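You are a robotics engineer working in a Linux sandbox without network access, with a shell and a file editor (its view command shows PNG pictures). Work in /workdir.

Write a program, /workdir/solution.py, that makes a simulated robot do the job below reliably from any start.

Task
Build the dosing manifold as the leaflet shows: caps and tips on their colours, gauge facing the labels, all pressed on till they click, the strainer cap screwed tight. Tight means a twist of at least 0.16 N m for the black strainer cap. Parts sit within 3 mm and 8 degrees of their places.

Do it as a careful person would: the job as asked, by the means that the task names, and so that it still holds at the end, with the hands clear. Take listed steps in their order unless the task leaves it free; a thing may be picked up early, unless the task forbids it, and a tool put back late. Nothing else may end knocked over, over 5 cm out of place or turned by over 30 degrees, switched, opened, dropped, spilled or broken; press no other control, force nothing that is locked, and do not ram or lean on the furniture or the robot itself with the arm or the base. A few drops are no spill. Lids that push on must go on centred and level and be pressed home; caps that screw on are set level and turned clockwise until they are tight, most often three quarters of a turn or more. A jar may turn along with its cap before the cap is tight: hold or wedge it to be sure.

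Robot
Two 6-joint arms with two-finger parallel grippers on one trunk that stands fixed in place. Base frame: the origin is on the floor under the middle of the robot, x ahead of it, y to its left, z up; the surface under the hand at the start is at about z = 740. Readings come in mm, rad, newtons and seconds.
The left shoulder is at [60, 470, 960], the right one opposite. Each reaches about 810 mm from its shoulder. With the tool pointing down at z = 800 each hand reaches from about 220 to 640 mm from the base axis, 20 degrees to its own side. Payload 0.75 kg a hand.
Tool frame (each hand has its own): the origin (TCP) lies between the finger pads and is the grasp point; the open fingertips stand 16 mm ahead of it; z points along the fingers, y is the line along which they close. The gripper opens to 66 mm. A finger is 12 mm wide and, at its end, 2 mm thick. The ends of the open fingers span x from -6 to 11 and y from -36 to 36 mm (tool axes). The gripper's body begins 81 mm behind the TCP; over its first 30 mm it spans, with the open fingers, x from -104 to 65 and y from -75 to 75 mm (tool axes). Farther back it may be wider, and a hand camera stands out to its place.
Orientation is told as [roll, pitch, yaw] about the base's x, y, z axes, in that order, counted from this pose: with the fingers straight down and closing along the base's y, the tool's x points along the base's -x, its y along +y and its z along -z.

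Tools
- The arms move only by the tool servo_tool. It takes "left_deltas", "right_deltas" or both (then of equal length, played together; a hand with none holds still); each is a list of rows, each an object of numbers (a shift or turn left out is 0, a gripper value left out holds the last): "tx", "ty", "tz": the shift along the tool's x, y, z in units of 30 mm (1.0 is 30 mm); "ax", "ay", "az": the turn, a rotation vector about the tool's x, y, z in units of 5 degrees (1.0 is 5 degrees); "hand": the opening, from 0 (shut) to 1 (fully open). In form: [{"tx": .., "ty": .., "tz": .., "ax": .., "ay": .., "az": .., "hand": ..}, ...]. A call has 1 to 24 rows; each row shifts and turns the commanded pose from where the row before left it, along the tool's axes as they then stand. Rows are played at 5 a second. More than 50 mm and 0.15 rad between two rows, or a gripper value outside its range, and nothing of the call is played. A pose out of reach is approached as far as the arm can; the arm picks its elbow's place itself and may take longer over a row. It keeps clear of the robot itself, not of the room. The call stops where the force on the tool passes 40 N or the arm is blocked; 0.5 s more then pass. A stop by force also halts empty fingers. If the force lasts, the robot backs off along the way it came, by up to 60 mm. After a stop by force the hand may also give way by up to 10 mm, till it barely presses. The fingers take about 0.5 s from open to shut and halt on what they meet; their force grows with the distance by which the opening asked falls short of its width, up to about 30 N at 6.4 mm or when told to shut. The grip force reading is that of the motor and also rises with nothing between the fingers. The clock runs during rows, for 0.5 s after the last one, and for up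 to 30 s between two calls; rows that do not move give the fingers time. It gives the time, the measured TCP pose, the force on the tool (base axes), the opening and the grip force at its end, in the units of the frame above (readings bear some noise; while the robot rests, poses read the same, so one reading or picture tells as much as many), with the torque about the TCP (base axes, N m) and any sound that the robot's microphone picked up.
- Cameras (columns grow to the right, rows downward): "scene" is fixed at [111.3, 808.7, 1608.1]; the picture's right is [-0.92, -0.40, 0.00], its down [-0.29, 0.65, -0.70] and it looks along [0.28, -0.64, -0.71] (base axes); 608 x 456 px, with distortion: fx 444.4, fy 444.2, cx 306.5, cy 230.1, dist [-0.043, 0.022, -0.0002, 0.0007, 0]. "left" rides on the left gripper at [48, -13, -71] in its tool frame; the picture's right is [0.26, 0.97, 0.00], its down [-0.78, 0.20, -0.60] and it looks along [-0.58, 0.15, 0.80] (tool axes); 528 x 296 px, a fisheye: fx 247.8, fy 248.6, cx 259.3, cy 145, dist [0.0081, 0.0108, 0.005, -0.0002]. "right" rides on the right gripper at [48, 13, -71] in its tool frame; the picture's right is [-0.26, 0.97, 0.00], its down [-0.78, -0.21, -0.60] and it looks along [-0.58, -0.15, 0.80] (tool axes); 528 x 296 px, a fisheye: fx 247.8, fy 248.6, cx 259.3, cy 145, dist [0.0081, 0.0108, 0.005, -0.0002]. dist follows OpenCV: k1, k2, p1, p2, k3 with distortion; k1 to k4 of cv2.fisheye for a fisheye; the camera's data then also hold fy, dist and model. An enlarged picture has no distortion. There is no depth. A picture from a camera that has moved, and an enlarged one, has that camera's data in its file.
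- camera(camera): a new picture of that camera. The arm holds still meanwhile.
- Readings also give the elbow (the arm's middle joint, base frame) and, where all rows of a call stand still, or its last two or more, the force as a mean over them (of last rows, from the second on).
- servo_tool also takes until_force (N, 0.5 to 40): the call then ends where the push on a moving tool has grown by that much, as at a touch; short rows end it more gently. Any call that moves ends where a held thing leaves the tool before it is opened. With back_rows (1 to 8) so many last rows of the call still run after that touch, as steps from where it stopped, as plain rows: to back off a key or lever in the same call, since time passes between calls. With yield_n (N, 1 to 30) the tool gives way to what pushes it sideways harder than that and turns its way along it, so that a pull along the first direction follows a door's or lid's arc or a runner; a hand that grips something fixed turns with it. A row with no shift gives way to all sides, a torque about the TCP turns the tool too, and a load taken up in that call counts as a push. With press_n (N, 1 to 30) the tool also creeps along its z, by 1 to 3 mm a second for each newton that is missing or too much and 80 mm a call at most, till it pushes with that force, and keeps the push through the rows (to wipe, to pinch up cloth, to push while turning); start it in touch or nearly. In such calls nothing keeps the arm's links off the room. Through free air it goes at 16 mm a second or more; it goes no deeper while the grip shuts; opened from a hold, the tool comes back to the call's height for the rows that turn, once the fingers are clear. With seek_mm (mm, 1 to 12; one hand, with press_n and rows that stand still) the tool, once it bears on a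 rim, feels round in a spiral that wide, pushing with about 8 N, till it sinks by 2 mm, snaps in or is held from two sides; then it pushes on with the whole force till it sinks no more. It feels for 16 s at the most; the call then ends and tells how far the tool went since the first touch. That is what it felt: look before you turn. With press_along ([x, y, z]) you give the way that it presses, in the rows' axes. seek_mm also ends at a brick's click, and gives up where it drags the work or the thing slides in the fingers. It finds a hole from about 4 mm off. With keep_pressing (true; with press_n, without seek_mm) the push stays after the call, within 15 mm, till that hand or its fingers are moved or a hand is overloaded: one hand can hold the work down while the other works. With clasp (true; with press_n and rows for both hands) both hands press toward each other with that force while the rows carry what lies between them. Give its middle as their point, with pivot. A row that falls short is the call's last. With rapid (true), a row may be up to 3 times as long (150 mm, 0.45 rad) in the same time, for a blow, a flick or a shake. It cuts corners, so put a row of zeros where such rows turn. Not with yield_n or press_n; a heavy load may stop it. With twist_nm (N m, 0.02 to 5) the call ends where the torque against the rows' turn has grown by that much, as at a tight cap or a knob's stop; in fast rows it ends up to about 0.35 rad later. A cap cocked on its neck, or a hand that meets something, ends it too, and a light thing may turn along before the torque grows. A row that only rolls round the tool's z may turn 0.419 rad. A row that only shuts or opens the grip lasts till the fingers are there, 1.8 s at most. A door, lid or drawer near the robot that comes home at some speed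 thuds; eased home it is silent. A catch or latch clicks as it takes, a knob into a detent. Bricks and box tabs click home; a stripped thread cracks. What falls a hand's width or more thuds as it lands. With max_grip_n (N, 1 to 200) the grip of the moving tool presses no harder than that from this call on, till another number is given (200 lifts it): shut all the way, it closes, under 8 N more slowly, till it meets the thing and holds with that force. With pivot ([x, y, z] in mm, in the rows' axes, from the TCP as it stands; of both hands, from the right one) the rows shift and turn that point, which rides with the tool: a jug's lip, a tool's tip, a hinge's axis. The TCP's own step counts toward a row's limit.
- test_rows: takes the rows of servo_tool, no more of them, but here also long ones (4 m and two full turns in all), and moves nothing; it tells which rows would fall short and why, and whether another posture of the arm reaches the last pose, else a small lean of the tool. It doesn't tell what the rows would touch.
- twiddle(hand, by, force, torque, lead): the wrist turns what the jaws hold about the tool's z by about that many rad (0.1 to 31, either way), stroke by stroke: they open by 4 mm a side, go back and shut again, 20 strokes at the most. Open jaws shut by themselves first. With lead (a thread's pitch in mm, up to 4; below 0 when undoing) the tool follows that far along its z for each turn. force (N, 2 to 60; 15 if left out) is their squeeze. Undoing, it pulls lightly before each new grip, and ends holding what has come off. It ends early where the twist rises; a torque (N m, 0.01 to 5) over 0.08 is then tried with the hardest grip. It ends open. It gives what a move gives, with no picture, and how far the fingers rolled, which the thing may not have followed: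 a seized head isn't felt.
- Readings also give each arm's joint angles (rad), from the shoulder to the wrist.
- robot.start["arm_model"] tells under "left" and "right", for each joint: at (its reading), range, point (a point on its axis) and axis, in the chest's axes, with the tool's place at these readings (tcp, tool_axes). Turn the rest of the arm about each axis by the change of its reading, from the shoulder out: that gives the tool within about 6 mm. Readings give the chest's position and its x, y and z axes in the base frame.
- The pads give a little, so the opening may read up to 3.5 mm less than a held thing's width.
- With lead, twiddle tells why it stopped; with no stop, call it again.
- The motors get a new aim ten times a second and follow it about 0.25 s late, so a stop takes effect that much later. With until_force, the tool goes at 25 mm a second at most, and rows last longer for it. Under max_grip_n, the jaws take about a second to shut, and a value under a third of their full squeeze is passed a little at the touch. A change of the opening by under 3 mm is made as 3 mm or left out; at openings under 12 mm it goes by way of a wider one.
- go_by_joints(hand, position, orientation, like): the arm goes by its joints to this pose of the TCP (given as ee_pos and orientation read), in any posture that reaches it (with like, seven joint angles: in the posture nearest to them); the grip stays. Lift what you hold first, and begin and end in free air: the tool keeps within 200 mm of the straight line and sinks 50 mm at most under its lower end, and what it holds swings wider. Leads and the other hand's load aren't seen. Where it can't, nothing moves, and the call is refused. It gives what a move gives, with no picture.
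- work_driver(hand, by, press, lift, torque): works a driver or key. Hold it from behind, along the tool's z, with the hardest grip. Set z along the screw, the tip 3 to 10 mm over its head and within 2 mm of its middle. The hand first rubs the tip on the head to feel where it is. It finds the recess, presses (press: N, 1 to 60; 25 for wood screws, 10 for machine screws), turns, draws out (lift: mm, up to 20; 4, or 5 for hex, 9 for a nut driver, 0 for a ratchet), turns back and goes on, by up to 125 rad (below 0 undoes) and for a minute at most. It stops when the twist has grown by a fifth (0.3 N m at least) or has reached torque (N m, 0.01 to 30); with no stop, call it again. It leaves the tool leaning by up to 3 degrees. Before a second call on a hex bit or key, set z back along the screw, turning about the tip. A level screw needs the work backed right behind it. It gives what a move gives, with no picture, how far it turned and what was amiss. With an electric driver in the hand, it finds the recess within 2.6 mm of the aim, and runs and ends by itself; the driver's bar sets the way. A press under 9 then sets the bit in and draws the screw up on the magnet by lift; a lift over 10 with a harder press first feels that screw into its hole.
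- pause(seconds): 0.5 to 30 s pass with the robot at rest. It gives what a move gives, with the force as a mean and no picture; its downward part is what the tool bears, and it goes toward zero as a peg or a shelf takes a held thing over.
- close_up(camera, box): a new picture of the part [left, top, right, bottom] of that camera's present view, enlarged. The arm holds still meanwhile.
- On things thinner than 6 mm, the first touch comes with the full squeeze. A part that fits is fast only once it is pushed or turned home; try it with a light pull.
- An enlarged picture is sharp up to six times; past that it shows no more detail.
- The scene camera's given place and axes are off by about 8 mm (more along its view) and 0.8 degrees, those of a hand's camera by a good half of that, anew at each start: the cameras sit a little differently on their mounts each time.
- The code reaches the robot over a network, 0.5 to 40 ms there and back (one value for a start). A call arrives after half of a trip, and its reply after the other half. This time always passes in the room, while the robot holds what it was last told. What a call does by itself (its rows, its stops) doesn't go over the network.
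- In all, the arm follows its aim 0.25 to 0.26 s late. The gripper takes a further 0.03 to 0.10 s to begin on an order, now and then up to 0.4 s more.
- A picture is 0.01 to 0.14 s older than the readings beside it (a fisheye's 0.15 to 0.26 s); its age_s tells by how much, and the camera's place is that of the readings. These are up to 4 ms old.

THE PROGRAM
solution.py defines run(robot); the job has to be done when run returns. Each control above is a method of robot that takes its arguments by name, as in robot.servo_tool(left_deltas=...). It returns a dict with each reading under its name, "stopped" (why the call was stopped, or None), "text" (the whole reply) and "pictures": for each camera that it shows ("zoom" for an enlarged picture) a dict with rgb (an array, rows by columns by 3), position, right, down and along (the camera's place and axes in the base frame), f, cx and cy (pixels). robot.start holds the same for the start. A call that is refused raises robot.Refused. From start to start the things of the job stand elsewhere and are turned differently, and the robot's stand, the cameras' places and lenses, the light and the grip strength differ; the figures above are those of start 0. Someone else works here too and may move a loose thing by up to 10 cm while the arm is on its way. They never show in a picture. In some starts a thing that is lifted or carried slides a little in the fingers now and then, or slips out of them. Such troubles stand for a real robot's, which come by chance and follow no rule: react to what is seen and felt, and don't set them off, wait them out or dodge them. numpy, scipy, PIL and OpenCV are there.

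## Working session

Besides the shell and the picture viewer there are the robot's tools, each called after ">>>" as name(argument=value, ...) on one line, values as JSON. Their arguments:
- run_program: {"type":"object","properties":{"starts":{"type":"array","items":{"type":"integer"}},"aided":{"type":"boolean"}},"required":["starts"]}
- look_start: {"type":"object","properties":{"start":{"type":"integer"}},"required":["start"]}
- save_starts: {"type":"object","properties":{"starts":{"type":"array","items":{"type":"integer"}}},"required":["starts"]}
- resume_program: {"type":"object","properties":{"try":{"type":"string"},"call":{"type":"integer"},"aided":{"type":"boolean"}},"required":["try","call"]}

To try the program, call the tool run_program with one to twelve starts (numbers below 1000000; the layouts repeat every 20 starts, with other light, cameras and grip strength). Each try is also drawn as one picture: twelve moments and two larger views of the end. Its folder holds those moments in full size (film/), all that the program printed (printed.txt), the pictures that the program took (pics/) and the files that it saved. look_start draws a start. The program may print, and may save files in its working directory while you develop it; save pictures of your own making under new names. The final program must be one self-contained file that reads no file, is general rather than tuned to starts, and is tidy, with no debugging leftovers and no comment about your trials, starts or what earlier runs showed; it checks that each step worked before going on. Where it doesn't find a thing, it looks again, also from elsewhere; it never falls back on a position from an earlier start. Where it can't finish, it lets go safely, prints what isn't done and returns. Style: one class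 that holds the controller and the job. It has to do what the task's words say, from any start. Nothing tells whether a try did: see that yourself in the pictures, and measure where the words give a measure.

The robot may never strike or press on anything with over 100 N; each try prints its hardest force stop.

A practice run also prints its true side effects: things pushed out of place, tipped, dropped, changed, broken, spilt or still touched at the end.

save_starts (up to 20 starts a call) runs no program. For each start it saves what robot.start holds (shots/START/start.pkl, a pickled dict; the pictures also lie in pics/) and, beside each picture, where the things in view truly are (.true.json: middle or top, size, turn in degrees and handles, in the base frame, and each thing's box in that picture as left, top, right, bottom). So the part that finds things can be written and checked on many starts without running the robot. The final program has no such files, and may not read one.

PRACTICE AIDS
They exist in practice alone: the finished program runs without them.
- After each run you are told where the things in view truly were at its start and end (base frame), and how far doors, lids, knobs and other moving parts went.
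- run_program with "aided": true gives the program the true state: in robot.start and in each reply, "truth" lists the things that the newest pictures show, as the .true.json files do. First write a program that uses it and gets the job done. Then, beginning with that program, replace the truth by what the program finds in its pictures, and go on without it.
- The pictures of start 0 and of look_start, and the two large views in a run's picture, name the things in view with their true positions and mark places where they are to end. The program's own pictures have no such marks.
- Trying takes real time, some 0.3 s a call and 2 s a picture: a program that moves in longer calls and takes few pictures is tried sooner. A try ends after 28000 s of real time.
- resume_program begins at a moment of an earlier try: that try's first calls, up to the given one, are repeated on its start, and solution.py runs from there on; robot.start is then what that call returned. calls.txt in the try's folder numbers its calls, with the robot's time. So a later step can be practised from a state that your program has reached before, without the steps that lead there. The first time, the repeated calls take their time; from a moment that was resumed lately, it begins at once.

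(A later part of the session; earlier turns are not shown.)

>>> run_program(starts=[20,21,22,23,24,25,26,27,28,29,30,31])

```text
start 20: the program ran to its end; ended at 1517 s after 992 calls; force stops 0; side effects: none; picture: runs/025_start20/film.png
truly, at the start (base frame, mm): white venturi insert middle [615.0, 205.0, 766.0], turned -90.0 degrees; white venturi insert middle [615.0, 140.0, 766.0], turned -90.0 degrees; white venturi insert middle [615.0, -270.0, 766.0], turned -90.0 degrees; white venturi insert middle [615.0, -335.0, 766.0], turned -90.0 degrees; steel mesh strainer middle [625.0, 60.0, 766.0], turned -90.0 degrees; red valve cap middle [450.0, -275.0, 770.0], turned -90.0 degrees; red metering tip middle [525.0, 220.0, 763.0], turned -90.0 degrees; yellow valve cap middle [450.0, 145.0, 770.0], turned -90.0 degrees; yellow metering tip middle [525.0, -350.0, 763.0], turned -90.0 degrees; blue valve cap middle [450.0, -350.0, 770.0], turned -90.0 degrees; blue metering tip middle [525.0, 150.0, 763.0], turned -90.0 degrees; green valve cap middle [450.0, 220.0, 770.0], turned -90.0 degrees; green metering tip middle [525.0, -280.0, 763.0], turned -90.0 degrees; pressure gauge middle [625.0, -185.0, 784.0], turned -90.0 degrees; orange towel middle [542.0, -520.0, 763.0], its own corners [[518.0, -564.0, 743.0], [651.0, -635.0, 751.0], [655.0, -569.0, 765.0], [405.0, -508.0, 743.0]], 26% lying open; manifold block middle [490.0, -62.0, 780.0], turned -90.0 degrees
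truly, at the end (base frame, mm): white venturi insert middle [511.0, -8.0, 809.0], turned -111.0 degrees; white venturi insert middle [512.0, -64.0, 808.0], turned -114.0 degrees; steel mesh strainer middle [466.0, 47.0, 806.0], turned -112.0 degrees; red valve cap middle [512.0, -8.0, 811.0], turned -63.0 degrees; red metering tip middle [466.0, -8.0, 807.0], turned -111.0 degrees; yellow valve cap middle [512.0, -64.0, 811.0], turned -124.0 degrees; blue valve cap middle [512.0, -120.0, 811.0], turned -68.0 degrees; blue metering tip middle [466.0, -120.0, 807.0], turned -130.0 degrees; green valve cap middle [513.0, -176.0, 811.0], turned -138.0 degrees; green metering tip middle [467.0, -176.0, 807.0], turned -76.0 degrees; black strainer cap middle [465.0, 48.0, 809.0], turned -92.0 degrees; pressure gauge middle [511.0, 48.0, 828.0], turned -91.0 degrees; teal work t-shirt middle [561.0, 394.0, 786.0], its own corners (two of the hem, then the upper outer ends) [[604.0, 492.0, 742.0], [585.0, 460.0, 741.0], [521.0, 490.0, 770.0], [536.0, 490.0, 744.0]], the middle of its top edge [539.0, 335.0, 819.0], 12% lying open; manifold block middle [489.0, -61.0, 780.0], turned -90.0 degrees; orange towel middle [542.0, -520.0, 763.0], its own corners [[518.0, -564.0, 743.0], [651.0, -635.0, 751.0], [655.0, -569.0, 765.0], [405.0, -508.0, 743.0]], 26% lying open; dosing manifold kit board middle [540.0, -65.0, 751.0], turned -90.0 degrees
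NOT HOME red tip True
Setback with the strainer cap: the manifold was not made out.
Setback with the strainer cap: the manifold was not made out.

start 21: the program ran to its end; ended at 1223 s after 778 calls; force stops 0; side effects: none; picture: runs/025_start21/film.png
truly, at the start (base frame, mm): white venturi insert middle [615.0, 205.0, 766.0], turned -90.0 degrees; white venturi insert middle [615.0, 140.0, 766.0], turned -90.0 degrees; white venturi insert middle [615.0, -270.0, 766.0], turned -90.0 degrees; white venturi insert middle [615.0, -335.0, 766.0], turned -90.0 degrees; steel mesh strainer middle [625.0, 60.0, 766.0], turned -90.0 degrees; red valve cap middle [450.0, -275.0, 770.0], turned -90.0 degrees; red metering tip middle [525.0, 220.0, 763.0], turned -90.0 degrees; yellow valve cap middle [450.0, 145.0, 770.0], turned -90.0 degrees; yellow metering tip middle [525.0, -350.0, 763.0], turned -90.0 degrees; blue valve cap middle [450.0, -350.0, 770.0], turned -90.0 degrees; blue metering tip middle [525.0, 150.0, 763.0], turned -90.0 degrees; green valve cap middle [450.0, 220.0, 770.0], turned -90.0 degrees; green metering tip middle [525.0, -280.0, 763.0], turned -90.0 degrees; black strainer cap middle [625.0, -65.0, 769.0], turned -90.0 degrees; pressure gauge middle [625.0, -185.0, 784.0], turned -90.0 degrees; manifold block middle [490.0, -62.0, 780.0], turned -90.0 degrees
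truly, at the end (base frame, mm): white venturi insert middle [512.0, -8.0, 809.0], turned -112.0 degrees; white venturi insert middle [512.0, -64.0, 809.0], turned -112.0 degrees; white venturi insert middle [615.0, -335.0, 766.0], turned -90.0 degrees; steel mesh strainer middle [466.0, 47.0, 806.0], turned -114.0 degrees; red valve cap middle [512.0, -9.0, 811.0], turned -70.0 degrees; red metering tip middle [466.0, -9.0, 807.0], turned -111.0 degrees; yellow valve cap middle [513.0, -65.0, 811.0], turned -125.0 degrees; yellow metering tip middle [467.0, -65.0, 807.0], turned -65.0 degrees; blue valve cap middle [513.0, -121.0, 811.0], turned -69.0 degrees; blue metering tip middle [467.0, -121.0, 807.0], turned -81.0 degrees; green valve cap middle [513.0, -177.0, 811.0], turned -142.0 degrees; green metering tip middle [467.0, -177.0, 807.0], turned -76.0 degrees; black strainer cap middle [466.0, 47.0, 809.0], turned -96.0 degrees; pressure gauge middle [625.0, -185.0, 784.0], turned -90.0 degrees; teal work t-shirt middle [561.0, 394.0, 786.0], its own corners (two of the hem, then the upper outer ends) [[604.0, 492.0, 742.0], [585.0, 460.0, 741.0], [521.0, 490.0, 770.0], [536.0, 490.0, 744.0]], the middle of its top edge [539.0, 335.0, 819.0], 12% lying open; manifold block middle [490.0, -62.0, 780.0], turned -90.0 degrees
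insert for the blue socket no hand can get at it
NOT DONE insert for the blue socket
NOT HOME blue tip True
gauge no hand can get at it
NOT DONE gauge

start 22: the program ran to its end; ended at 1231 s after 800 calls; force stops 2, the hardest at 40 N; side effects: none; picture: runs/025_start22/film.png
truly, at the start (base frame, mm): white venturi insert middle [615.0, 205.0, 766.0], turned -90.0 degrees; white venturi insert middle [615.0, 140.0, 766.0], turned -90.0 degrees; white venturi insert middle [615.0, -270.0, 766.0], turned -90.0 degrees; white venturi insert middle [615.0, -335.0, 766.0], turned -90.0 degrees; steel mesh strainer middle [625.0, 60.0, 766.0], turned -90.0 degrees; red valve cap middle [450.0, -275.0, 770.0], turned -90.0 degrees; red metering tip middle [525.0, 220.0, 763.0], turned -90.0 degrees; yellow valve cap middle [450.0, 145.0, 770.0], turned -90.0 degrees; yellow metering tip middle [525.0, -350.0, 763.0], turned -90.0 degrees; blue valve cap middle [450.0, -350.0, 770.0], turned -90.0 degrees; blue metering tip middle [525.0, 150.0, 763.0], turned -90.0 degrees; green valve cap middle [450.0, 220.0, 770.0], turned -90.0 degrees; green metering tip middle [525.0, -280.0, 763.0], turned -90.0 degrees; black strainer cap middle [625.0, -65.0, 769.0], turned -90.0 degrees; pressure gauge middle [625.0, -185.0, 784.0], turned -90.0 degrees; manifold block middle [490.0, -62.0, 780.0], turned -90.0 degrees
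truly, at the end (base frame, mm): white venturi insert middle [511.0, -8.0, 808.0], turned -113.0 degrees; white venturi insert middle [511.0, -64.0, 809.0], turned -114.0 degrees; steel mesh strainer middle [466.0, 48.0, 806.0], turned -101.0 degrees; red valve cap middle [512.0, -8.0, 811.0], turned -71.0 degrees; red metering tip middle [466.0, -8.0, 807.0], turned -112.0 degrees; yellow valve cap middle [512.0, -64.0, 811.0], turned 179.0 degrees; yellow metering tip middle [466.0, -64.0, 808.0], turned -65.0 degrees; blue valve cap middle [512.0, -120.0, 811.0], turned -68.0 degrees; blue metering tip middle [466.0, -120.0, 807.0], turned -83.0 degrees; green valve cap middle [512.0, -176.0, 811.0], turned -142.0 degrees; green metering tip middle [466.0, -176.0, 808.0], turned -76.0 degrees; black strainer cap middle [466.0, 48.0, 809.0], turned -38.0 degrees; pressure gauge middle [624.0, -185.0, 784.0], turned -90.0 degrees; teal work t-shirt middle [561.0, 394.0, 786.0], its own corners (two of the hem, then the upper outer ends) [[604.0, 492.0, 742.0], [585.0, 460.0, 741.0], [521.0, 490.0, 770.0], [536.0, 490.0, 744.0]], the middle of its top edge [539.0, 335.0, 819.0], 12% lying open; manifold block middle [489.0, -61.0, 780.0], turned -90.0 degrees; orange towel middle [542.0, -520.0, 763.0], its own corners [[518.0, -564.0, 743.0], [651.0, -635.0, 751.0], [655.0, -569.0, 765.0], [405.0, -508.0, 743.0]], 26% lying open
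NOT HOME insert for the blue socket True
NOT HOME blue tip True
Setback with the strainer cap: the manifold was not made out.
gauge no hand can get at it
NOT DONE gauge

start 23: the program ran to its end; ended at 1416 s after 978 calls; force stops 0; side effects: none; picture: runs/025_start23/film.png
truly, at the start (base frame, mm): white venturi insert middle [615.0, 205.0, 766.0], turned -90.0 degrees; white venturi insert middle [615.0, 140.0, 766.0], turned -90.0 degrees; white venturi insert middle [615.0, -270.0, 766.0], turned -90.0 degrees; white venturi insert middle [615.0, -335.0, 766.0], turned -90.0 degrees; steel mesh strainer middle [625.0, 60.0, 766.0], turned -90.0 degrees; red valve cap middle [450.0, -275.0, 770.0], turned -90.0 degrees; red metering tip middle [525.0, 220.0, 763.0], turned -90.0 degrees; yellow valve cap middle [450.0, 145.0, 770.0], turned -90.0 degrees; yellow metering tip middle [525.0, -350.0, 763.0], turned -90.0 degrees; blue valve cap middle [450.0, -350.0, 770.0], turned -90.0 degrees; blue metering tip middle [525.0, 150.0, 763.0], turned -90.0 degrees; green valve cap middle [450.0, 220.0, 770.0], turned -90.0 degrees; green metering tip middle [525.0, -280.0, 763.0], turned -90.0 degrees; black strainer cap middle [625.0, -65.0, 769.0], turned -90.0 degrees; pressure gauge middle [625.0, -185.0, 784.0], turned -90.0 degrees; manifold block middle [490.0, -62.0, 780.0], turned -90.0 degrees
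truly, at the end (base frame, mm): white venturi insert middle [512.0, -9.0, 809.0], turned -113.0 degrees; white venturi insert middle [512.0, -64.0, 809.0], turned -114.0 degrees; steel mesh strainer middle [467.0, 46.0, 806.0], turned -100.0 degrees; red valve cap middle [513.0, -9.0, 811.0], turned -59.0 degrees; red metering tip middle [467.0, -9.0, 807.0], turned -114.0 degrees; yellow valve cap middle [513.0, -65.0, 811.0], turned -125.0 degrees; yellow metering tip middle [467.0, -65.0, 807.0], turned -68.0 degrees; blue valve cap middle [513.0, -121.0, 811.0], turned -68.0 degrees; blue metering tip middle [467.0, -121.0, 807.0], turned -77.0 degrees; green valve cap middle [513.0, -177.0, 811.0], turned -140.0 degrees; green metering tip middle [467.0, -177.0, 807.0], turned -76.0 degrees; black strainer cap middle [341.0, 11.0, 759.0], turned -106.0 degrees; pressure gauge middle [625.0, -185.0, 784.0], turned -90.0 degrees; teal work t-shirt middle [561.0, 394.0, 786.0], its own corners (two of the hem, then the upper outer ends) [[604.0, 492.0, 742.0], [585.0, 460.0, 741.0], [521.0, 490.0, 770.0], [536.0, 490.0, 744.0]], the middle of its top edge [539.0, 335.0, 819.0], 12% lying open; manifold block middle [490.0, -62.0, 780.0], turned -90.0 degrees; orange towel middle [542.0, -520.0, 763.0], its own corners [[518.0, -564.0, 743.0], [651.0, -635.0, 751.0], [655.0, -569.0, 765.0], [405.0, -508.0, 743.0]], 26% lying open
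NOT HOME red tip True
NOT HOME blue tip True
Setback with the strainer cap: the manifold was not made out.
Setback with the strainer cap: the manifold was not made out.
Setback with the strainer cap: the manifold was not made out.
Setback with the strainer cap: the manifold was not made out.
Setback with the strainer cap: the manifold was not made out.
Setback with the strainer cap: the manifold was not made out.
Setback with the strainer cap: the manifold was not made out.
NOT DONE strainer cap
gauge no hand can get at it
NOT DONE gauge

start 24: the program ran to its end; ended at 1394 s after 880 calls; force stops 5, the hardest at 43 N; side effects: none; picture: runs/025_start24/film.png
truly, at the start (base frame, mm): white venturi insert middle [615.0, 205.0, 766.0], turned -90.0 degrees; white venturi insert middle [615.0, 140.0, 766.0], turned -90.0 degrees; white venturi insert middle [615.0, -270.0, 766.0], turned -90.0 degrees; white venturi insert middle [615.0, -335.0, 766.0], turned -90.0 degrees; red valve cap middle [450.0, -275.0, 770.0], turned -90.0 degrees; red metering tip middle [525.0, 220.0, 763.0], turned -90.0 degrees; yellow valve cap middle [450.0, 145.0, 770.0], turned -90.0 degrees; yellow metering tip middle [525.0, -350.0, 763.0], turned -90.0 degrees; blue valve cap middle [450.0, -350.0, 770.0], turned -90.0 degrees; blue metering tip middle [525.0, 150.0, 763.0], turned -90.0 degrees; green valve cap middle [450.0, 220.0, 770.0], turned -90.0 degrees; green metering tip middle [525.0, -280.0, 763.0], turned -90.0 degrees; pressure gauge middle [625.0, -185.0, 784.0], turned -90.0 degrees; orange towel middle [542.0, -520.0, 763.0], its own corners [[518.0, -564.0, 743.0], [651.0, -635.0, 751.0], [655.0, -569.0, 765.0], [405.0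, -508.0, 743.0]], 26% lying open; manifold block middle [490.0, -62.0, 780.0], turned -90.0 degrees; dosing manifold kit board middle [540.0, -65.0, 751.0], turned -90.0 degrees
truly, at the end (base frame, mm): red valve cap middle [513.0, -9.0, 811.0], turned -62.0 degrees; red metering tip middle [467.0, -9.0, 807.0], turned -112.0 degrees; yellow valve cap middle [513.0, -65.0, 811.0], turned -163.0 degrees; blue valve cap middle [513.0, -121.0, 811.0], turned -69.0 degrees; blue metering tip middle [418.0, -105.0, 757.0], turned 172.0 degrees; green valve cap middle [513.0, -177.0, 811.0], turned -140.0 degrees; green metering tip middle [467.0, -177.0, 807.0], turned -77.0 degrees; black strainer cap middle [467.0, 47.0, 809.0], turned -89.0 degrees; pressure gauge middle [513.0, 47.0, 828.0], turned -91.0 degrees; teal work t-shirt middle [561.0, 394.0, 786.0], its own corners (two of the hem, then the upper outer ends) [[604.0, 492.0, 742.0], [585.0, 460.0, 741.0], [521.0, 490.0, 770.0], [536.0, 490.0, 744.0]], the middle of its top edge [539.0, 335.0, 819.0], 12% lying open; manifold block middle [490.0, -62.0, 780.0], turned -90.0 degrees; orange towel middle [542.0, -520.0, 763.0], its own corners [[518.0, -564.0, 743.0], [651.0, -635.0, 751.0], [655.0, -569.0, 765.0], [405.0, -508.0, 743.0]], 26% lying open; dosing manifold kit board middle [540.0, -65.0, 751.0], turned -90.0 degrees
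NOT HOME red cap True
NOT HOME blue tip False

start 25: the program ran to its end; ended at 1318 s after 816 calls; force stops 0; side effects: none; picture: runs/025_start25/film.png
truly, at the start (base frame, mm): white venturi insert middle [615.0, 205.0, 766.0], turned -90.0 degrees; white venturi insert middle [615.0, 140.0, 766.0], turned -90.0 degrees; white venturi insert middle [615.0, -270.0, 766.0], turned -90.0 degrees; white venturi insert middle [615.0, -335.0, 766.0], turned -90.0 degrees; steel mesh strainer middle [625.0, 60.0, 766.0], turned -90.0 degrees; red valve cap middle [450.0, -275.0, 770.0], turned -90.0 degrees; red metering tip middle [525.0, 220.0, 763.0], turned -90.0 degrees; yellow valve cap middle [450.0, 145.0, 770.0], turned -90.0 degrees; yellow metering tip middle [525.0, -350.0, 763.0], turned -90.0 degrees; blue valve cap middle [450.0, -350.0, 770.0], turned -90.0 degrees; blue metering tip middle [525.0, 150.0, 763.0], turned -90.0 degrees; green valve cap middle [450.0, 220.0, 770.0], turned -90.0 degrees; green metering tip middle [525.0, -280.0, 763.0], turned -90.0 degrees; black strainer cap middle [625.0, -65.0, 769.0], turned -90.0 degrees; pressure gauge middle [625.0, -185.0, 784.0], turned -90.0 degrees; manifold block middle [490.0, -62.0, 780.0], turned -90.0 degrees
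truly, at the end (base frame, mm): white venturi insert middle [512.0, -8.0, 808.0], turned -110.0 degrees; white venturi insert middle [512.0, -64.0, 809.0], turned -114.0 degrees; steel mesh strainer middle [466.0, 47.0, 806.0], turned -100.0 degrees; red valve cap middle [512.0, -9.0, 811.0], turned -55.0 degrees; red metering tip middle [466.0, -9.0, 807.0], turned -112.0 degrees; yellow valve cap middle [512.0, -65.0, 811.0], turned -126.0 degrees; yellow metering tip middle [466.0, -65.0, 807.0], turned -67.0 degrees; blue valve cap middle [513.0, -121.0, 811.0], turned -69.0 degrees; blue metering tip middle [467.0, -121.0, 807.0], turned -79.0 degrees; green valve cap middle [513.0, -177.0, 811.0], turned -141.0 degrees; green metering tip middle [467.0, -177.0, 808.0], turned -76.0 degrees; black strainer cap middle [466.0, 47.0, 809.0], turned -90.0 degrees; pressure gauge middle [625.0, -185.0, 784.0], turned -90.0 degrees; manifold block middle [489.0, -62.0, 780.0], turned -90.0 degrees; teal work t-shirt middle [561.0, 394.0, 786.0], its own corners (two of the hem, then the upper outer ends) [[604.0, 492.0, 742.0], [585.0, 460.0, 741.0], [521.0, 490.0, 770.0], [536.0, 490.0, 744.0]], the middle of its top edge [539.0, 335.0, 819.0], 12% lying open; orange towel middle [542.0, -520.0, 763.0], its own corners [[518.0, -564.0, 743.0], [651.0, -635.0, 751.0], [655.0, -569.0, 765.0], [405.0, -508.0, 743.0]], 26% lying open
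NOT HOME blue tip True
gauge no hand can get at it
NOT DONE gauge

start 26: the program ran to its end; ended at 1247 s after 790 calls; force stops 0; side effects: none; picture: runs/025_start26/film.png
truly, at the start (base frame, mm): white venturi insert middle [615.0, 205.0, 766.0], turned -90.0 degrees; white venturi insert middle [615.0, 140.0, 766.0], turned -90.0 degrees; white venturi insert middle [615.0, -270.0, 766.0], turned -90.0 degrees; white venturi insert middle [615.0, -335.0, 766.0], turned -90.0 degrees; steel mesh strainer middle [625.0, 60.0, 766.0], turned -90.0 degrees; red valve cap middle [450.0, -275.0, 770.0], turned -90.0 degrees; red metering tip middle [525.0, 220.0, 763.0], turned -90.0 degrees; yellow valve cap middle [450.0, 145.0, 770.0], turned -90.0 degrees; yellow metering tip middle [525.0, -350.0, 763.0], turned -90.0 degrees; blue valve cap middle [450.0, -350.0, 770.0], turned -90.0 degrees; blue metering tip middle [525.0, 150.0, 763.0], turned -90.0 degrees; green valve cap middle [450.0, 220.0, 770.0], turned -90.0 degrees; green metering tip middle [525.0, -280.0, 763.0], turned -90.0 degrees; black strainer cap middle [625.0, -65.0, 769.0], turned -90.0 degrees; pressure gauge middle [625.0, -185.0, 784.0], turned -90.0 degrees; manifold block middle [490.0, -62.0, 780.0], turned -90.0 degrees
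truly, at the end (base frame, mm): white venturi insert middle [511.0, -7.0, 809.0], turned -111.0 degrees; white venturi insert middle [615.0, 140.0, 766.0], turned -90.0 degrees; steel mesh strainer middle [466.0, 48.0, 806.0], turned -108.0 degrees; red valve cap middle [512.0, -8.0, 811.0], turned -58.0 degrees; red metering tip middle [466.0, -8.0, 807.0], turned -108.0 degrees; yellow valve cap middle [512.0, -64.0, 811.0], turned -124.0 degrees; yellow metering tip middle [466.0, -64.0, 808.0], turned -66.0 degrees; blue valve cap middle [512.0, -120.0, 811.0], turned -69.0 degrees; blue metering tip middle [466.0, -120.0, 807.0], turned -80.0 degrees; green valve cap middle [513.0, -176.0, 811.0], turned -140.0 degrees; green metering tip middle [467.0, -176.0, 807.0], turned -77.0 degrees; black strainer cap middle [466.0, 48.0, 809.0], turned -88.0 degrees; pressure gauge middle [625.0, -185.0, 784.0], turned -90.0 degrees; teal work t-shirt middle [561.0, 394.0, 786.0], its own corners (two of the hem, then the upper outer ends) [[604.0, 492.0, 742.0], [585.0, 460.0, 741.0], [521.0, 491.0, 770.0], [535.0, 490.0, 744.0]], the middle of its top edge [539.0, 335.0, 819.0], 12% lying open; manifold block middle [489.0, -61.0, 780.0], turned -90.0 degrees; orange towel middle [542.0, -519.0, 763.0], its own corners [[518.0, -563.0, 743.0], [651.0, -635.0, 751.0], [655.0, -569.0, 765.0], [405.0, -508.0, 743.0]], 26% lying open
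insert for the yellow socket no hand can get at it
NOT DONE insert for the yellow socket
NOT HOME blue tip True
gauge no hand can get at it
NOT DONE gauge

start 27: the program ran to its end; ended at 1386 s after 887 calls; force stops 1, the hardest at 40 N; side effects: none; picture: runs/025_start27/film.png
truly, at the start (base frame, mm): white venturi insert middle [615.0, 205.0, 766.0], turned -90.0 degrees; white venturi insert middle [615.0, 140.0, 766.0], turned -90.0 degrees; white venturi insert middle [615.0, -270.0, 766.0], turned -90.0 degrees; white venturi insert middle [615.0, -335.0, 766.0], turned -90.0 degrees; steel mesh strainer middle [625.0, 60.0, 766.0], turned -90.0 degrees; red valve cap middle [450.0, -275.0, 770.0], turned -90.0 degrees; red metering tip middle [525.0, 220.0, 763.0], turned -90.0 degrees; yellow valve cap middle [450.0, 145.0, 770.0], turned -90.0 degrees; yellow metering tip middle [525.0, -350.0, 763.0], turned -90.0 degrees; blue valve cap middle [450.0, -350.0, 770.0], turned -90.0 degrees; blue metering tip middle [525.0, 150.0, 763.0], turned -90.0 degrees; green valve cap middle [450.0, 220.0, 770.0], turned -90.0 degrees; green metering tip middle [525.0, -280.0, 763.0], turned -90.0 degrees; black strainer cap middle [625.0, -65.0, 769.0], turned -90.0 degrees; pressure gauge middle [625.0, -185.0, 784.0], turned -90.0 degrees; manifold block middle [490.0, -62.0, 780.0], turned -90.0 degrees
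truly, at the end (base frame, mm): white venturi insert middle [512.0, -8.0, 808.0], turned -112.0 degrees; white venturi insert middle [512.0, -64.0, 808.0], turned -114.0 degrees; steel mesh strainer middle [467.0, 47.0, 806.0], turned -100.0 degrees; red valve cap middle [512.0, -9.0, 811.0], turned -89.0 degrees; red metering tip middle [466.0, -9.0, 807.0], turned -106.0 degrees; yellow valve cap middle [512.0, -65.0, 811.0], turned -124.0 degrees; yellow metering tip middle [466.0, -65.0, 807.0], turned -67.0 degrees; blue valve cap middle [513.0, -121.0, 811.0], turned -70.0 degrees; blue metering tip middle [467.0, -121.0, 807.0], turned -83.0 degrees; green valve cap middle [513.0, -177.0, 811.0], turned -140.0 degrees; green metering tip middle [467.0, -177.0, 807.0], turned -77.0 degrees; black strainer cap middle [466.0, 47.0, 809.0], turned -31.0 degrees; pressure gauge middle [512.0, 47.0, 828.0], turned -92.0 degrees; teal work t-shirt middle [561.0, 394.0, 786.0], its own corners (two of the hem, then the upper outer ends) [[604.0, 492.0, 742.0], [585.0, 460.0, 741.0], [521.0, 490.0, 770.0], [536.0, 490.0, 744.0]], the middle of its top edge [539.0, 335.0, 819.0], 12% lying open; manifold block middle [489.0, -62.0, 780.0], turned -90.0 degrees; orange towel middle [542.0, -520.0, 763.0], its own corners [[518.0, -564.0, 743.0], [651.0, -635.0, 751.0], [655.0, -569.0, 765.0], [405.0, -508.0, 743.0]], 26% lying open

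start 28: the program ran to its end; ended at 1402 s after 869 calls; force stops 0; side effects: none; picture: runs/025_start28/film.png
truly, at the start (base frame, mm): white venturi insert middle [615.0, 205.0, 766.0], turned -90.0 degrees; white venturi insert middle [615.0, 140.0, 766.0], turned -90.0 degrees; white venturi insert middle [615.0, -270.0, 766.0], turned -90.0 degrees; white venturi insert middle [615.0, -335.0, 766.0], turned -90.0 degrees; steel mesh strainer middle [625.0, 60.0, 766.0], turned -90.0 degrees; red valve cap middle [450.0, -275.0, 770.0], turned -90.0 degrees; red metering tip middle [525.0, 220.0, 763.0], turned -90.0 degrees; yellow valve cap middle [450.0, 145.0, 770.0], turned -90.0 degrees; yellow metering tip middle [525.0, -350.0, 763.0], turned -90.0 degrees; blue valve cap middle [450.0, -350.0, 770.0], turned -90.0 degrees; blue metering tip middle [525.0, 150.0, 763.0], turned -90.0 degrees; green valve cap middle [450.0, 220.0, 770.0], turned -90.0 degrees; green metering tip middle [525.0, -280.0, 763.0], turned -90.0 degrees; black strainer cap middle [625.0, -65.0, 769.0], turned -90.0 degrees; pressure gauge middle [625.0, -185.0, 784.0], turned -90.0 degrees; manifold block middle [490.0, -62.0, 780.0], turned -90.0 degrees
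truly, at the end (base frame, mm): white venturi insert middle [511.0, -8.0, 809.0], turned -111.0 degrees; white venturi insert middle [512.0, -64.0, 809.0], turned -115.0 degrees; white venturi insert middle [512.0, -120.0, 809.0], turned -73.0 degrees; steel mesh strainer middle [466.0, 47.0, 806.0], turned -102.0 degrees; red valve cap middle [512.0, -8.0, 811.0], turned -61.0 degrees; red metering tip middle [466.0, -8.0, 807.0], turned -112.0 degrees; yellow valve cap middle [512.0, -64.0, 811.0], turned -122.0 degrees; blue valve cap middle [512.0, -120.0, 811.0], turned -68.0 degrees; blue metering tip middle [466.0, -120.0, 807.0], turned -82.0 degrees; green valve cap middle [512.0, -176.0, 811.0], turned -142.0 degrees; green metering tip middle [466.0, -176.0, 807.0], turned -76.0 degrees; black strainer cap middle [466.0, 48.0, 809.0], turned -93.0 degrees; pressure gauge middle [512.0, 48.0, 828.0], turned -89.0 degrees; teal work t-shirt middle [561.0, 394.0, 786.0], its own corners (two of the hem, then the upper outer ends) [[604.0, 492.0, 742.0], [585.0, 460.0, 741.0], [521.0, 490.0, 770.0], [536.0, 490.0, 744.0]], the middle of its top edge [539.0, 335.0, 819.0], 12% lying open; manifold block middle [489.0, -61.0, 780.0], turned -90.0 degrees; orange towel middle [542.0, -520.0, 763.0], its own corners [[518.0, -564.0, 743.0], [651.0, -635.0, 751.0], [655.0, -569.0, 765.0], [405.0, -508.0, 743.0]], 26% lying open
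NOT HOME red tip True
NOT HOME blue tip True

start 29: the program ran to its end; ended at 1653 s after 1038 calls; force stops 0; side effects: none; picture: runs/025_start29/film.png
truly, at the start (base frame, mm): white venturi insert middle [615.0, 205.0, 766.0], turned -90.0 degrees; white venturi insert middle [615.0, 140.0, 766.0], turned -90.0 degrees; white venturi insert middle [615.0, -270.0, 766.0], turned -90.0 degrees; white venturi insert middle [615.0, -335.0, 766.0], turned -90.0 degrees; steel mesh strainer middle [625.0, 60.0, 766.0], turned -90.0 degrees; red valve cap middle [450.0, -275.0, 770.0], turned -90.0 degrees; red metering tip middle [525.0, 220.0, 763.0], turned -90.0 degrees; yellow valve cap middle [450.0, 145.0, 770.0], turned -90.0 degrees; yellow metering tip middle [525.0, -350.0, 763.0], turned -90.0 degrees; blue valve cap middle [450.0, -350.0, 770.0], turned -90.0 degrees; blue metering tip middle [525.0, 150.0, 763.0], turned -90.0 degrees; green valve cap middle [450.0, 220.0, 770.0], turned -90.0 degrees; green metering tip middle [525.0, -280.0, 763.0], turned -90.0 degrees; black strainer cap middle [625.0, -65.0, 769.0], turned -90.0 degrees; pressure gauge middle [625.0, -185.0, 784.0], turned -90.0 degrees; manifold block middle [490.0, -62.0, 780.0], turned -90.0 degrees
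truly, at the end (base frame, mm): red valve cap middle [513.0, -9.0, 811.0], turned -70.0 degrees; red metering tip middle [467.0, -9.0, 807.0], turned -108.0 degrees; yellow valve cap middle [513.0, -65.0, 811.0], turned -124.0 degrees; blue valve cap middle [513.0, -121.0, 811.0], turned -69.0 degrees; blue metering tip middle [467.0, -121.0, 807.0], turned -82.0 degrees; green valve cap middle [513.0, -177.0, 811.0], turned -135.0 degrees; green metering tip middle [467.0, -177.0, 807.0], turned -77.0 degrees; black strainer cap middle [467.0, 47.0, 809.0], turned -52.0 degrees; pressure gauge middle [513.0, 47.0, 828.0], turned -89.0 degrees; teal work t-shirt middle [561.0, 394.0, 786.0], its own corners (two of the hem, then the upper outer ends) [[604.0, 492.0, 742.0], [585.0, 460.0, 741.0], [521.0, 490.0, 770.0], [536.0, 490.0, 744.0]], the middle of its top edge [539.0, 335.0, 819.0], 12% lying open; manifold block middle [490.0, -62.0, 780.0], turned -90.0 degrees; orange towel middle [542.0, -520.0, 763.0], its own corners [[518.0, -564.0, 743.0], [651.0, -635.0, 751.0], [655.0, -569.0, 765.0], [405.0, -508.0, 743.0]], 26% lying open; dosing manifold kit board middle [540.0, -65.0, 751.0], turned -90.0 degrees
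NOT HOME blue tip True

start 30: the program ran to its end; ended at 1362 s after 878 calls; force stops 1, the hardest at 40 N; side effects: none; picture: runs/025_start30/film.png
truly, at the start (base frame, mm): white venturi insert middle [615.0, 205.0, 766.0], turned -90.0 degrees; white venturi insert middle [615.0, 140.0, 766.0], turned -90.0 degrees; white venturi insert middle [615.0, -270.0, 766.0], turned -90.0 degrees; white venturi insert middle [615.0, -335.0, 766.0], turned -90.0 degrees; red valve cap middle [450.0, -275.0, 770.0], turned -90.0 degrees; red metering tip middle [525.0, 220.0, 763.0], turned -90.0 degrees; yellow valve cap middle [450.0, 145.0, 770.0], turned -90.0 degrees; yellow metering tip middle [525.0, -350.0, 763.0], turned -90.0 degrees; blue valve cap middle [450.0, -350.0, 770.0], turned -90.0 degrees; blue metering tip middle [525.0, 150.0, 763.0], turned -90.0 degrees; green valve cap middle [450.0, 220.0, 770.0], turned -90.0 degrees; green metering tip middle [525.0, -280.0, 763.0], turned -90.0 degrees; black strainer cap middle [625.0, -65.0, 769.0], turned -90.0 degrees; pressure gauge middle [625.0, -185.0, 784.0], turned -90.0 degrees; manifold block middle [490.0, -62.0, 780.0], turned -90.0 degrees; dosing manifold kit board middle [540.0, -65.0, 751.0], turned -90.0 degrees
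truly, at the end (base frame, mm): red valve cap middle [512.0, -8.0, 811.0], turned -62.0 degrees; red metering tip middle [466.0, -8.0, 808.0], turned -108.0 degrees; yellow valve cap middle [512.0, -64.0, 811.0], turned 179.0 degrees; yellow metering tip middle [466.0, -64.0, 807.0], turned -72.0 degrees; blue valve cap middle [512.0, -120.0, 811.0], turned -68.0 degrees; blue metering tip middle [466.0, -120.0, 807.0], turned -160.0 degrees; green valve cap middle [512.0, -176.0, 811.0], turned -137.0 degrees; green metering tip middle [466.0, -176.0, 807.0], turned -78.0 degrees; black strainer cap middle [466.0, 48.0, 809.0], turned -93.0 degrees; pressure gauge middle [512.0, 48.0, 828.0], turned -91.0 degrees; teal work t-shirt middle [561.0, 394.0, 786.0], its own corners (two of the hem, then the upper outer ends) [[604.0, 492.0, 742.0], [585.0, 460.0, 741.0], [521.0, 490.0, 770.0], [536.0, 490.0, 744.0]], the middle of its top edge [539.0, 335.0, 819.0], 12% lying open; manifold block middle [489.0, -61.0, 780.0], turned -90.0 degrees; orange towel middle [542.0, -520.0, 763.0], its own corners [[518.0, -564.0, 743.0], [651.0, -635.0, 751.0], [655.0, -569.0, 765.0], [405.0, -508.0, 743.0]], 26% lying open; dosing manifold kit board middle [540.0, -65.0, 751.0], turned -90.0 degrees

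start 31: the program ran to its end; ended at 1376 s after 892 calls; force stops 1, the hardest at 41 N; side effects: none; picture: runs/025_start31/film.png
truly, at the start (base frame, mm): white venturi insert middle [615.0, 205.0, 766.0], turned -90.0 degrees; white venturi insert middle [615.0, 140.0, 766.0], turned -90.0 degrees; white venturi insert middle [615.0, -270.0, 766.0], turned -90.0 degrees; white venturi insert middle [615.0, -335.0, 766.0], turned -90.0 degrees; steel mesh strainer middle [625.0, 60.0, 766.0], turned -90.0 degrees; red valve cap middle [450.0, -275.0, 770.0], turned -90.0 degrees; red metering tip middle [525.0, 220.0, 763.0], turned -90.0 degrees; yellow valve cap middle [450.0, 145.0, 770.0], turned -90.0 degrees; yellow metering tip middle [525.0, -350.0, 763.0], turned -90.0 degrees; blue valve cap middle [450.0, -350.0, 770.0], turned -90.0 degrees; blue metering tip middle [525.0, 150.0, 763.0], turned -90.0 degrees; green valve cap middle [450.0, 220.0, 770.0], turned -90.0 degrees; green metering tip middle [525.0, -280.0, 763.0], turned -90.0 degrees; black strainer cap middle [625.0, -65.0, 769.0], turned -90.0 degrees; pressure gauge middle [625.0, -185.0, 784.0], turned -90.0 degrees; manifold block middle [490.0, -62.0, 780.0], turned -90.0 degrees
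truly, at the end (base frame, mm): white venturi insert middle [511.0, -8.0, 809.0], turned -108.0 degrees; white venturi insert middle [512.0, -64.0, 809.0], turned -113.0 degrees; steel mesh strainer middle [466.0, 48.0, 806.0], turned -101.0 degrees; red valve cap middle [512.0, -8.0, 811.0], turned -64.0 degrees; red metering tip middle [466.0, -9.0, 807.0], turned -105.0 degrees; yellow valve cap middle [512.0, -64.0, 811.0], turned -123.0 degrees; yellow metering tip middle [466.0, -65.0, 807.0], turned -66.0 degrees; blue valve cap middle [512.0, -120.0, 811.0], turned -69.0 degrees; blue metering tip middle [466.0, -121.0, 807.0], turned -82.0 degrees; green valve cap middle [512.0, -176.0, 811.0], turned -139.0 degrees; green metering tip middle [466.0, -177.0, 807.0], turned -76.0 degrees; black strainer cap middle [466.0, 47.0, 809.0], turned -70.0 degrees; pressure gauge middle [512.0, 48.0, 828.0], turned -92.0 degrees; teal work t-shirt middle [561.0, 394.0, 786.0], its own corners (two of the hem, then the upper outer ends) [[604.0, 492.0, 742.0], [585.0, 460.0, 741.0], [521.0, 490.0, 770.0], [536.0, 490.0, 744.0]], the middle of its top edge [539.0, 335.0, 819.0], 12% lying open; manifold block middle [489.0, -62.0, 780.0], turned -90.0 degrees; orange towel middle [542.0, -520.0, 763.0], its own corners [[518.0, -564.0, 743.0], [651.0, -635.0, 751.0], [655.0, -569.0, 765.0], [405.0, -508.0, 743.0]], 26% lying open
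NOT HOME red tip True
NOT HOME blue tip True
```

```bash
cd /workdir/dev; cat p1_geometry.py p2_vision.py
```

```text
"""Builds the dosing manifold with two arms, guided by models fitted to the cameras' pictures.

Lengths are in mm, poses are 4 x 4 matrices. The world frame is the base frame as the
manifold was first seen in it; each hand is tied to that frame by looking at the manifold.
"""
from types import SimpleNamespace as Record

import cv2
import numpy as np
from scipy.spatial.transform import Rotation


# ---------------------------------------------------------------- poses and arm kinematics

UP = np.array([0., 0., 1.])
FINGERS_DOWN = np.diag([-1., 1., -1.])
WRIST = 199.8
ARM_LINKS = [((0, 0, 1), (0, 0, 0)), ((0, 1, 0), (60, 0, 300)), ((0, 1, 0), (0, 0, 200)),
             ((0, 0, 1), (0, 0, 100)), ((0, 1, 0), (0, 0, 0)), ((0, 0, 1), (0, 0, WRIST))]


def norm(v):
    return np.linalg.norm(v, axis=-1)


def unit(v):
    return v / np.maximum(norm(v), 1e-12)[..., None]


def turn(vector):
    return cv2.Rodrigues(np.array(vector, float))[0]


def turn_vector(rotation):
    return Rotation.from_matrix(rotation).as_rotvec()


def angle_between(a, b):
    return np.degrees(np.arccos(np.clip(unit(a) @ unit(b), -1, 1)))


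def frame(position=(0, 0, 0), rotation=np.eye(3)):
    pose = np.eye(4)
    pose[:3, :3], pose[:3, 3] = rotation, position
    return pose


def inverse(pose):
    return frame(-pose[:3, :3].T @ pose[:3, 3], pose[:3, :3].T)


def moved(pose, points):
    return np.asarray(points, float) @ pose[:3, :3].T + pose[:3, 3]


def shifted(pose, shift):
    return frame(shift) @ pose


def raised(pose, height):
    return shifted(pose, height * UP)


def turned_about(point, vector):
    rotation = turn(vector)
    return frame(point - rotation @ point, rotation)


def levelled(pose):
    return frame(pose[:3, 3], turn(np.arctan2(pose[1, 0], pose[0, 0]) * UP))


def between(start, end, share):
    spin = turn_vector(start[:3, :3].T @ end[:3, :3])
    return frame(start[:3, 3] + share * (end[:3, 3] - start[:3, 3]), start[:3, :3] @ turn(share * spin))


def leaning(heading, lean):
    """Tool axes with the fingers leaning from straight down toward the heading (degrees)."""
    return turn(np.radians(heading) * UP) @ turn([0, -np.radians(lean), 0]) @ FINGERS_DOWN


def forward(joints, shoulder):
    """Tool pose and Jacobian of an arm."""
    rotation, point, axes, points = np.eye(3), shoulder, [], []
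    for angle, (axis, link) in zip(joints, ARM_LINKS):
        axes.append(rotation @ axis)
        points.append(point)
        rotation = rotation @ turn(angle * np.array(axis))
        point = point + rotation @ link
    return frame(point, rotation), np.c_[np.cross(axes, point - np.array(points)), axes].T


def backward(pose, shoulder):
    """Joint angles for a tool pose, with the elbow up."""
    wrist = moved(pose, [0, 0, -WRIST]) - shoulder
    upper, span = np.hypot(60, 300), np.clip(norm(wrist), 60, 605)
    waist, slope = np.arctan2(wrist[1], wrist[0]), np.arctan2(norm(wrist[:2]), wrist[2])
    lift = slope - np.arccos((upper ** 2 + span ** 2 - 300 ** 2) / (2 * upper * span)) - np.arctan2(60, 300)
    forearm = slope + np.arccos((300 ** 2 + span ** 2 - upper ** 2) / (600 * span))
    rest = (turn(waist * UP) @ turn([0, forearm, 0])).T @ pose[:3, :3]
    return np.array([waist, lift, forearm - lift, np.arctan2(rest[1, 2], rest[0, 2]),
                     np.arccos(np.clip(rest[2, 2], -1, 1)), np.arctan2(rest[2, 1], -rest[2, 0])])


def trailing(joints):
    """By how much the commands lead the joints (rad): the part due to weight, and that due to friction."""
    sink = forward(joints, np.zeros(3))[1][2]
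    elbow, wrist = sink[2] - sink[1], 300 * np.sin(joints[1] + joints[2])
    upper = elbow + .8 * wrist + .3 * (-sink[2] - wrist)
    lower = wrist + .375 * (-sink[2] - wrist)
    sag = np.array([0, -.0462 * upper, -.0256 * lower, .03 * sink[3], .03 * sink[4], 0])
    return sag / 1000, np.array([1.2, 1.8 + .0266 * abs(upper), 6.1, 1.7, 2.6, 2.1]) / 1000


# ---------------------------------------------------------------- edge models and fitting
# An edge point is a row: place (3), tangent (3), outward direction (3), cue (3). The cue is
# the way in which log brightness and the two log colour ratios change outward; zero means any.

OPPONENT = np.array([[1, 1, 1] / np.sqrt(3), [1, -1, 0] / np.sqrt(2), [1, 1, -2] / np.sqrt(6)])
DARK, LIGHT, ANY = np.array([1., 0, 0]), np.array([-1., 0, 0]), np.zeros(3)


def opponent(rgb):
    return np.log(np.asarray(rgb, np.float32) + 15) @ OPPONENT.T.astype(np.float32)


TINT = {name: -unit(opponent(rgb) * [0, 1, 1]) for name, rgb in dict(
    red=(200, 40, 40), yellow=(225, 185, 35), blue=(35, 90, 200), green=(40, 150, 70),
    brass=(170, 120, 30), teal=(20, 110, 100)).items()}


def line(start, end, outward, cue, count):
    start, end = np.array(start, float), np.array(end, float)
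    along = (np.arange(count)[:, None] + .5) / count
    return np.c_[start + along * (end - start), np.tile(np.r_[unit(end - start), outward, cue], (count, 1))]


def rim(eye, radius, height, near, far, count=40):
    """A level circle; its halves toward and away from the eye have their own cue, or None."""
    angle = (np.arange(count) + .5) * 2 * np.pi / count
    outward = np.c_[np.cos(angle), np.sin(angle), 0 * angle]
    points = radius * outward + height * UP
    front = ((eye - points) * outward).sum(1) > 0
    cues = np.where(front[:, None], ANY if near is None else near, ANY if far is None else far)
    keep = np.where(front, near is not None, far is not None)
    return np.c_[points, -outward[:, 1], outward[:, 0], 0 * angle, outward, cues][keep]


def bevel(eye, r0, z0, r1, z1, cue):
    """The far outline of a bevelled top: its lower rim where the bevel shows, else its upper one."""
    def shows(rows):
        return ((eye - rows[:, :3]) * ((z1 - z0) * rows[:, 6:9] + (r0 - r1) * UP)).sum(1) > 0
    low, high = rim(eye, r0, z0, None, cue), rim(eye, r1, z1, None, cue)
    return np.vstack([low[shows(low)], high[~shows(high)]])


def wall(eye, r0, z0, r1, z1, cue, count=10):
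    """The two outlines of an upright cone or cylinder."""
    cosine = (r0 + (r1 - r0) / (z1 - z0) * (eye[2] - z0)) / max(norm(eye[:2]), 1e-6)
    rows = [np.zeros((0, 12))]
    for side in (-1, 1) if abs(cosine) < 1 else ():
        angle = np.arctan2(eye[1], eye[0]) + side * np.arccos(cosine)
        outward = np.array([np.cos(angle), np.sin(angle), 0])
        rows.append(line(r0 * outward + z0 * UP, r1 * outward + z1 * UP, outward, cue, count))
    return np.vstack(rows)


def hidden(points, eye, solids):
    """Which points upright cylinders (rows of x, y, radius, bottom, top) hide from the eye."""
    x, y, radius, bottom, top = np.array(solids, float).reshape(-1, 5).T
    ray = (eye - points)[:, :, None]
    dx, dy = points[:, :1] - x, points[:, 1:2] - y
    a = ray[:, 0] ** 2 + ray[:, 1] ** 2 + 1e-9
    b = dx * ray[:, 0] + dy * ray[:, 1]
    root = np.sqrt(np.maximum(b * b - a * (dx * dx + dy * dy - (radius - .12) ** 2), 0))
    rise = np.where(abs(ray[:, 2]) < 1e-9, 1e-9, ray[:, 2])
    low, high = (bottom + .05 - points[:, 2:]) / rise, (top - .05 - points[:, 2:]) / rise
    enter = np.maximum(np.maximum((-b - root) / a, np.minimum(low, high)), 0)
    leave = np.minimum(np.minimum((-b + root) / a, np.maximum(low, high)), 1)
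    return (leave > enter).any(1)


def placed(pose, edges):
    rotation = pose[:3, :3].T
    return np.c_[moved(pose, edges[:, :3]), edges[:, 3:6] @ rotation, edges[:, 6:9] @ rotation, edges[:, 9:]]


def camera_pose(picture):
    axes = np.c_[picture['right'], picture['down'], picture['along']]
    return frame(picture['position'], Rotation.from_matrix(axes).as_matrix())


def make_view(picture, pose):
    """A picture with the world pose of its camera and a mask for what blocks the view."""
    rgb = cv2.GaussianBlur(picture['rgb'].astype(np.float32), (0, 0), .7)
    return Record(lens=picture, pose=pose, rgb=rgb, blocked=np.zeros(rgb.shape[:2], np.uint8), blurred={})


def pixels(view, points):
    lens = view.lens
    x, y, z = np.moveaxis(moved(inverse(view.pose), points), -1, 0)
    radius = np.hypot(x, y) + 1e-12
    k = lens.get('dist')
    if lens.get('model') == 'fisheye':
        t = np.arctan2(radius, z)
        scale = t * (1 + k[0] * t ** 2 + k[1] * t ** 4 + k[2] * t ** 6 + k[3] * t ** 8) / radius
    else:
        scale = 1 / np.maximum(z, 1.)
        if k is not None:
            square = np.minimum((radius * scale) ** 2, 1.5)
            scale = scale * (1 + k[0] * square + k[1] * square ** 2)
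    return np.stack([lens['f'] * x * scale + lens['cx'], lens.get('fy', lens['f']) * y * scale + lens['cy']], -1)


def blocked_by(view, *hulls):
    """The view with the convex hulls of some sets of points masked out."""
    mask = np.zeros_like(view.blocked)
    for points in hulls:
        corners = np.rint(np.clip(pixels(view, points), -9000, 9000)).astype(np.int32)
        cv2.fillConvexPoly(mask, cv2.convexHull(corners), 1)
    return Record(**{**vars(view), 'blocked': view.blocked | cv2.dilate(mask, np.ones((7, 7), np.uint8))})


def in_sight(view, spots, margin=4):
    height, width = view.blocked.shape
    u, v = np.moveaxis(np.rint(spots).astype(int), -1, 0)
    inside = (u >= margin) & (u < width - margin) & (v >= margin) & (v < height - margin)
    return inside & (view.blocked[np.clip(v, 0, height - 1), np.clip(u, 0, width - 1)] == 0)


def outline(view, pose, model):
    """The model's edge points that the view shows, with their pixels and outward normals there."""
    edges = model(moved(inverse(pose), view.pose[:3, 3]))
    world = placed(pose, edges)
    spots = pixels(view, world[:, :3])
    tangent = pixels(view, world[:, :3] + .1 * world[:, 3:6]) - spots
    outward = pixels(view, world[:, :3] + .1 * world[:, 6:9]) - spots
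    normals = unit(np.c_[tangent[:, 1], -tangent[:, 0]])
    normals *= np.where((normals * outward).sum(1) < 0, -1, 1)[:, None]
    keep = in_sight(view, spots)
    return edges[keep], spots[keep], normals[keep]


def sample(image, spots):
    rows = spots.astype(np.float32).reshape(len(spots), -1, 2)
    values = cv2.remap(image, rows, None, cv2.INTER_LINEAR, borderMode=cv2.BORDER_REPLICATE)
    return values.reshape(spots.shape[:-1] + image.shape[2:])


def edge_strength(change, cues):
    return np.where(cues.any(-1), np.maximum((change * cues).sum(-1), 0), .7 * norm(change))


def match(view, spots, normals, cues, reach):
    """For each edge point, how far along its normal the picture's edge lies, and how clear that is."""
    offsets = np.arange(-int(2.5 * reach + 4), int(2.5 * reach + 4) + .1, .5)
    across = np.array([-1.2, 0, 1.2])[:, None] * np.c_[-normals[:, 1], normals[:, 0]][:, None, None]
    rgb = sample(view.rgb, (spots[:, None] + offsets[:, None] * normals[:, None])[:, :, None] + across).mean(2)
    logs, offsets, rows = opponent(rgb), offsets[2:-2], np.arange(len(spots))
    strength = edge_strength((logs[:, 4:] - logs[:, :-4]) / 2, cues[:, None])
    peaks = (strength >= np.roll(strength, 1, 1)) & (strength > np.roll(strength, -1, 1))
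    merit = peaks * (strength / (strength + .06)) ** 2 * np.exp(-.5 * (offsets / (1.3 * reach)) ** 2)
    best = merit[:, 3:-3].argmax(1) + 3
    clarity = peaks[rows, best] * np.clip((strength[rows, best] - .012) / .04, 0, 1)
    # The logarithm draws an edge toward its dark side, so its place is taken from the plain values.
    change = rgb[:, 4:] - rgb[:, :-4]
    slope = (change * change[rows, best][:, None]).sum(-1)
    best = best - 2 + slope[rows[:, None], best[:, None] + np.arange(-2, 3)].argmax(1)
    before, top, after = (slope[rows, best + k] for k in (-1, 0, 1))
    between = np.clip(.5 * (before - after) / np.minimum(before - 2 * top + after, -1e-9), -1, 1)
    return offsets[best] + .5 * between, clarity


def fit(views, pose, model, spread, reach, pivot=np.zeros(3), grain=.3):
    """Moves a model onto the edges in the views.

    spread gives how well the pose is known (shift in mm, then turn in rad, about the pivot, all
    in the model's axes), reach how far off its edges may be, grain how true to shape they are (mm).
    Returns the pose, the share of the edge points that were found, and their number.
    """
    prior, total = np.diag(1 / np.array(spread, float) ** 2), np.zeros(6)
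    for part in (1, .6, .35, .2, .1, 0):
        matches = []
        for view in views:
            edges, spots, normals = outline(view, pose, model)
            if len(edges):
                scale = view.lens['f'] / np.median(norm(moved(pose, edges[:, :3]) - view.pose[:3, 3]))
                width = max(1.2, .4 * grain * scale, part * reach * scale)
                offsets, clarity = match(view, spots, normals, edges[:, 9:], width)
                matches.append((view, edges[:, :3], spots + offsets[:, None] * normals, normals, clarity,
                                max(.35, grain * scale / 4, width / 3), max(1., grain * scale)))
        if sum(len(entry[1]) for entry in matches) < 8:
            return pose, 0., 0
        for _ in range(3):
            stiffness, pull, found = prior.copy(), -prior @ total, []
            for view, points, targets, normals, clarity, noise, tolerance in matches:
                world = moved(pose, points)
                spots = pixels(view, world)
                misses = ((targets - spots) * normals).sum(1)
                slopes = ((pixels(view, world + .01 * pose[:3, :3].T[:, None]) - spots) * normals).sum(-1).T / .01
                slopes = np.c_[slopes, np.cross(points - pivot, slopes)]
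                weights = clarity / (1 + (misses / noise) ** 2) / (2 * noise) ** 2
                stiffness += slopes.T @ (slopes * weights[:, None])
                pull += slopes.T @ (weights * misses)
                found.append(clarity * (abs(misses) < tolerance))
            step = np.linalg.solve(stiffness, pull)
            total += step
            pose = pose @ frame(step[:3]) @ turned_about(pivot, step[3:])
    found = np.concatenate(found)
    return pose, found.mean(), len(found)


def score_shifts(view, pose, model, shifts, blur):
    """How well the model's edges agree with the view at each of many shifts of its pose."""
    edges, _, normals = outline(Record(**{**vars(view), 'blocked': 0 * view.blocked}), pose, model)
    if len(edges) < 8:
        return np.zeros(len(shifts))
    every = max(1, len(edges) // 90)
    points, normals, cues = moved(pose, edges[::every, :3]), normals[::every], edges[::every, 9:]
    sigma = max(.8, round(2 * blur * view.lens['f'] / np.median(norm(points - view.pose[:3, 3]))) / 2)
    if sigma not in view.blurred:
        view.blurred[sigma] = cv2.GaussianBlur(opponent(view.rgb), (0, 0), sigma)
    logs, spots = view.blurred[sigma], pixels(view, points[:, None] + shifts)
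    step = 1.2 * sigma * normals[:, None]
    strength = edge_strength(sample(logs, spots + step) - sample(logs, spots - step), cues[:, None])
    seen = in_sight(view, spots)
    return (seen * strength / (strength + .2)).sum(0) / np.maximum(seen.sum(0), .6 * len(points))


def grid(reach, step, axes):
    """Shifts on a square grid along two axes."""
    ticks = np.arange(-np.ceil(reach / step), np.ceil(reach / step) + .1) * step
    return np.stack(np.meshgrid(ticks, ticks), -1).reshape(-1, 2) @ np.asarray(axes, float)


def search(view, poses, model, reach, step):
    """The best of some poses, each tried at all shifts across the line of sight."""
    best = (-1, poses[0])
    for pose in poses:
        shifts = grid(reach, step, view.pose[:3, :2].T)
        scores = score_shifts(view, pose, model, shifts, .6 * step)
        if scores.max() > best[0]:
            best = (scores.max(), shifted(pose, shifts[scores.argmax()]))
    return best[1]


def sweep(view, rests, model, count):
    """The likeliest poses of a model anywhere in the view, given its ways to rest at the origin."""
    shifts, found = grid(18, 2, np.eye(2, 3)), []
    cells = grid(900, 38, np.eye(2, 3)) + [*view.pose[:2, 3], 0]
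    for rest in rests:
        for cell in cells[in_sight(view, pixels(view, cells + rest[:3, 3]), -25)]:
            scores = score_shifts(view, shifted(rest, cell), model, shifts, 1.1)
            found.append((scores.max(), shifted(rest, cell + shifts[scores.argmax()])))
    return [pose for _, pose in sorted(found, key=lambda entry: -entry[0])[:count]]


def likeness(rgb, tint):
    """How much colours are of a tint, from 0 to 1."""
    chroma = opponent(rgb)[..., 1:]
    along = -chroma @ tint[1:]
    return np.clip(along / .5, 0, 1) * np.clip((along / (norm(chroma) + 1e-6) - .85) / .1, 0, 1)
```

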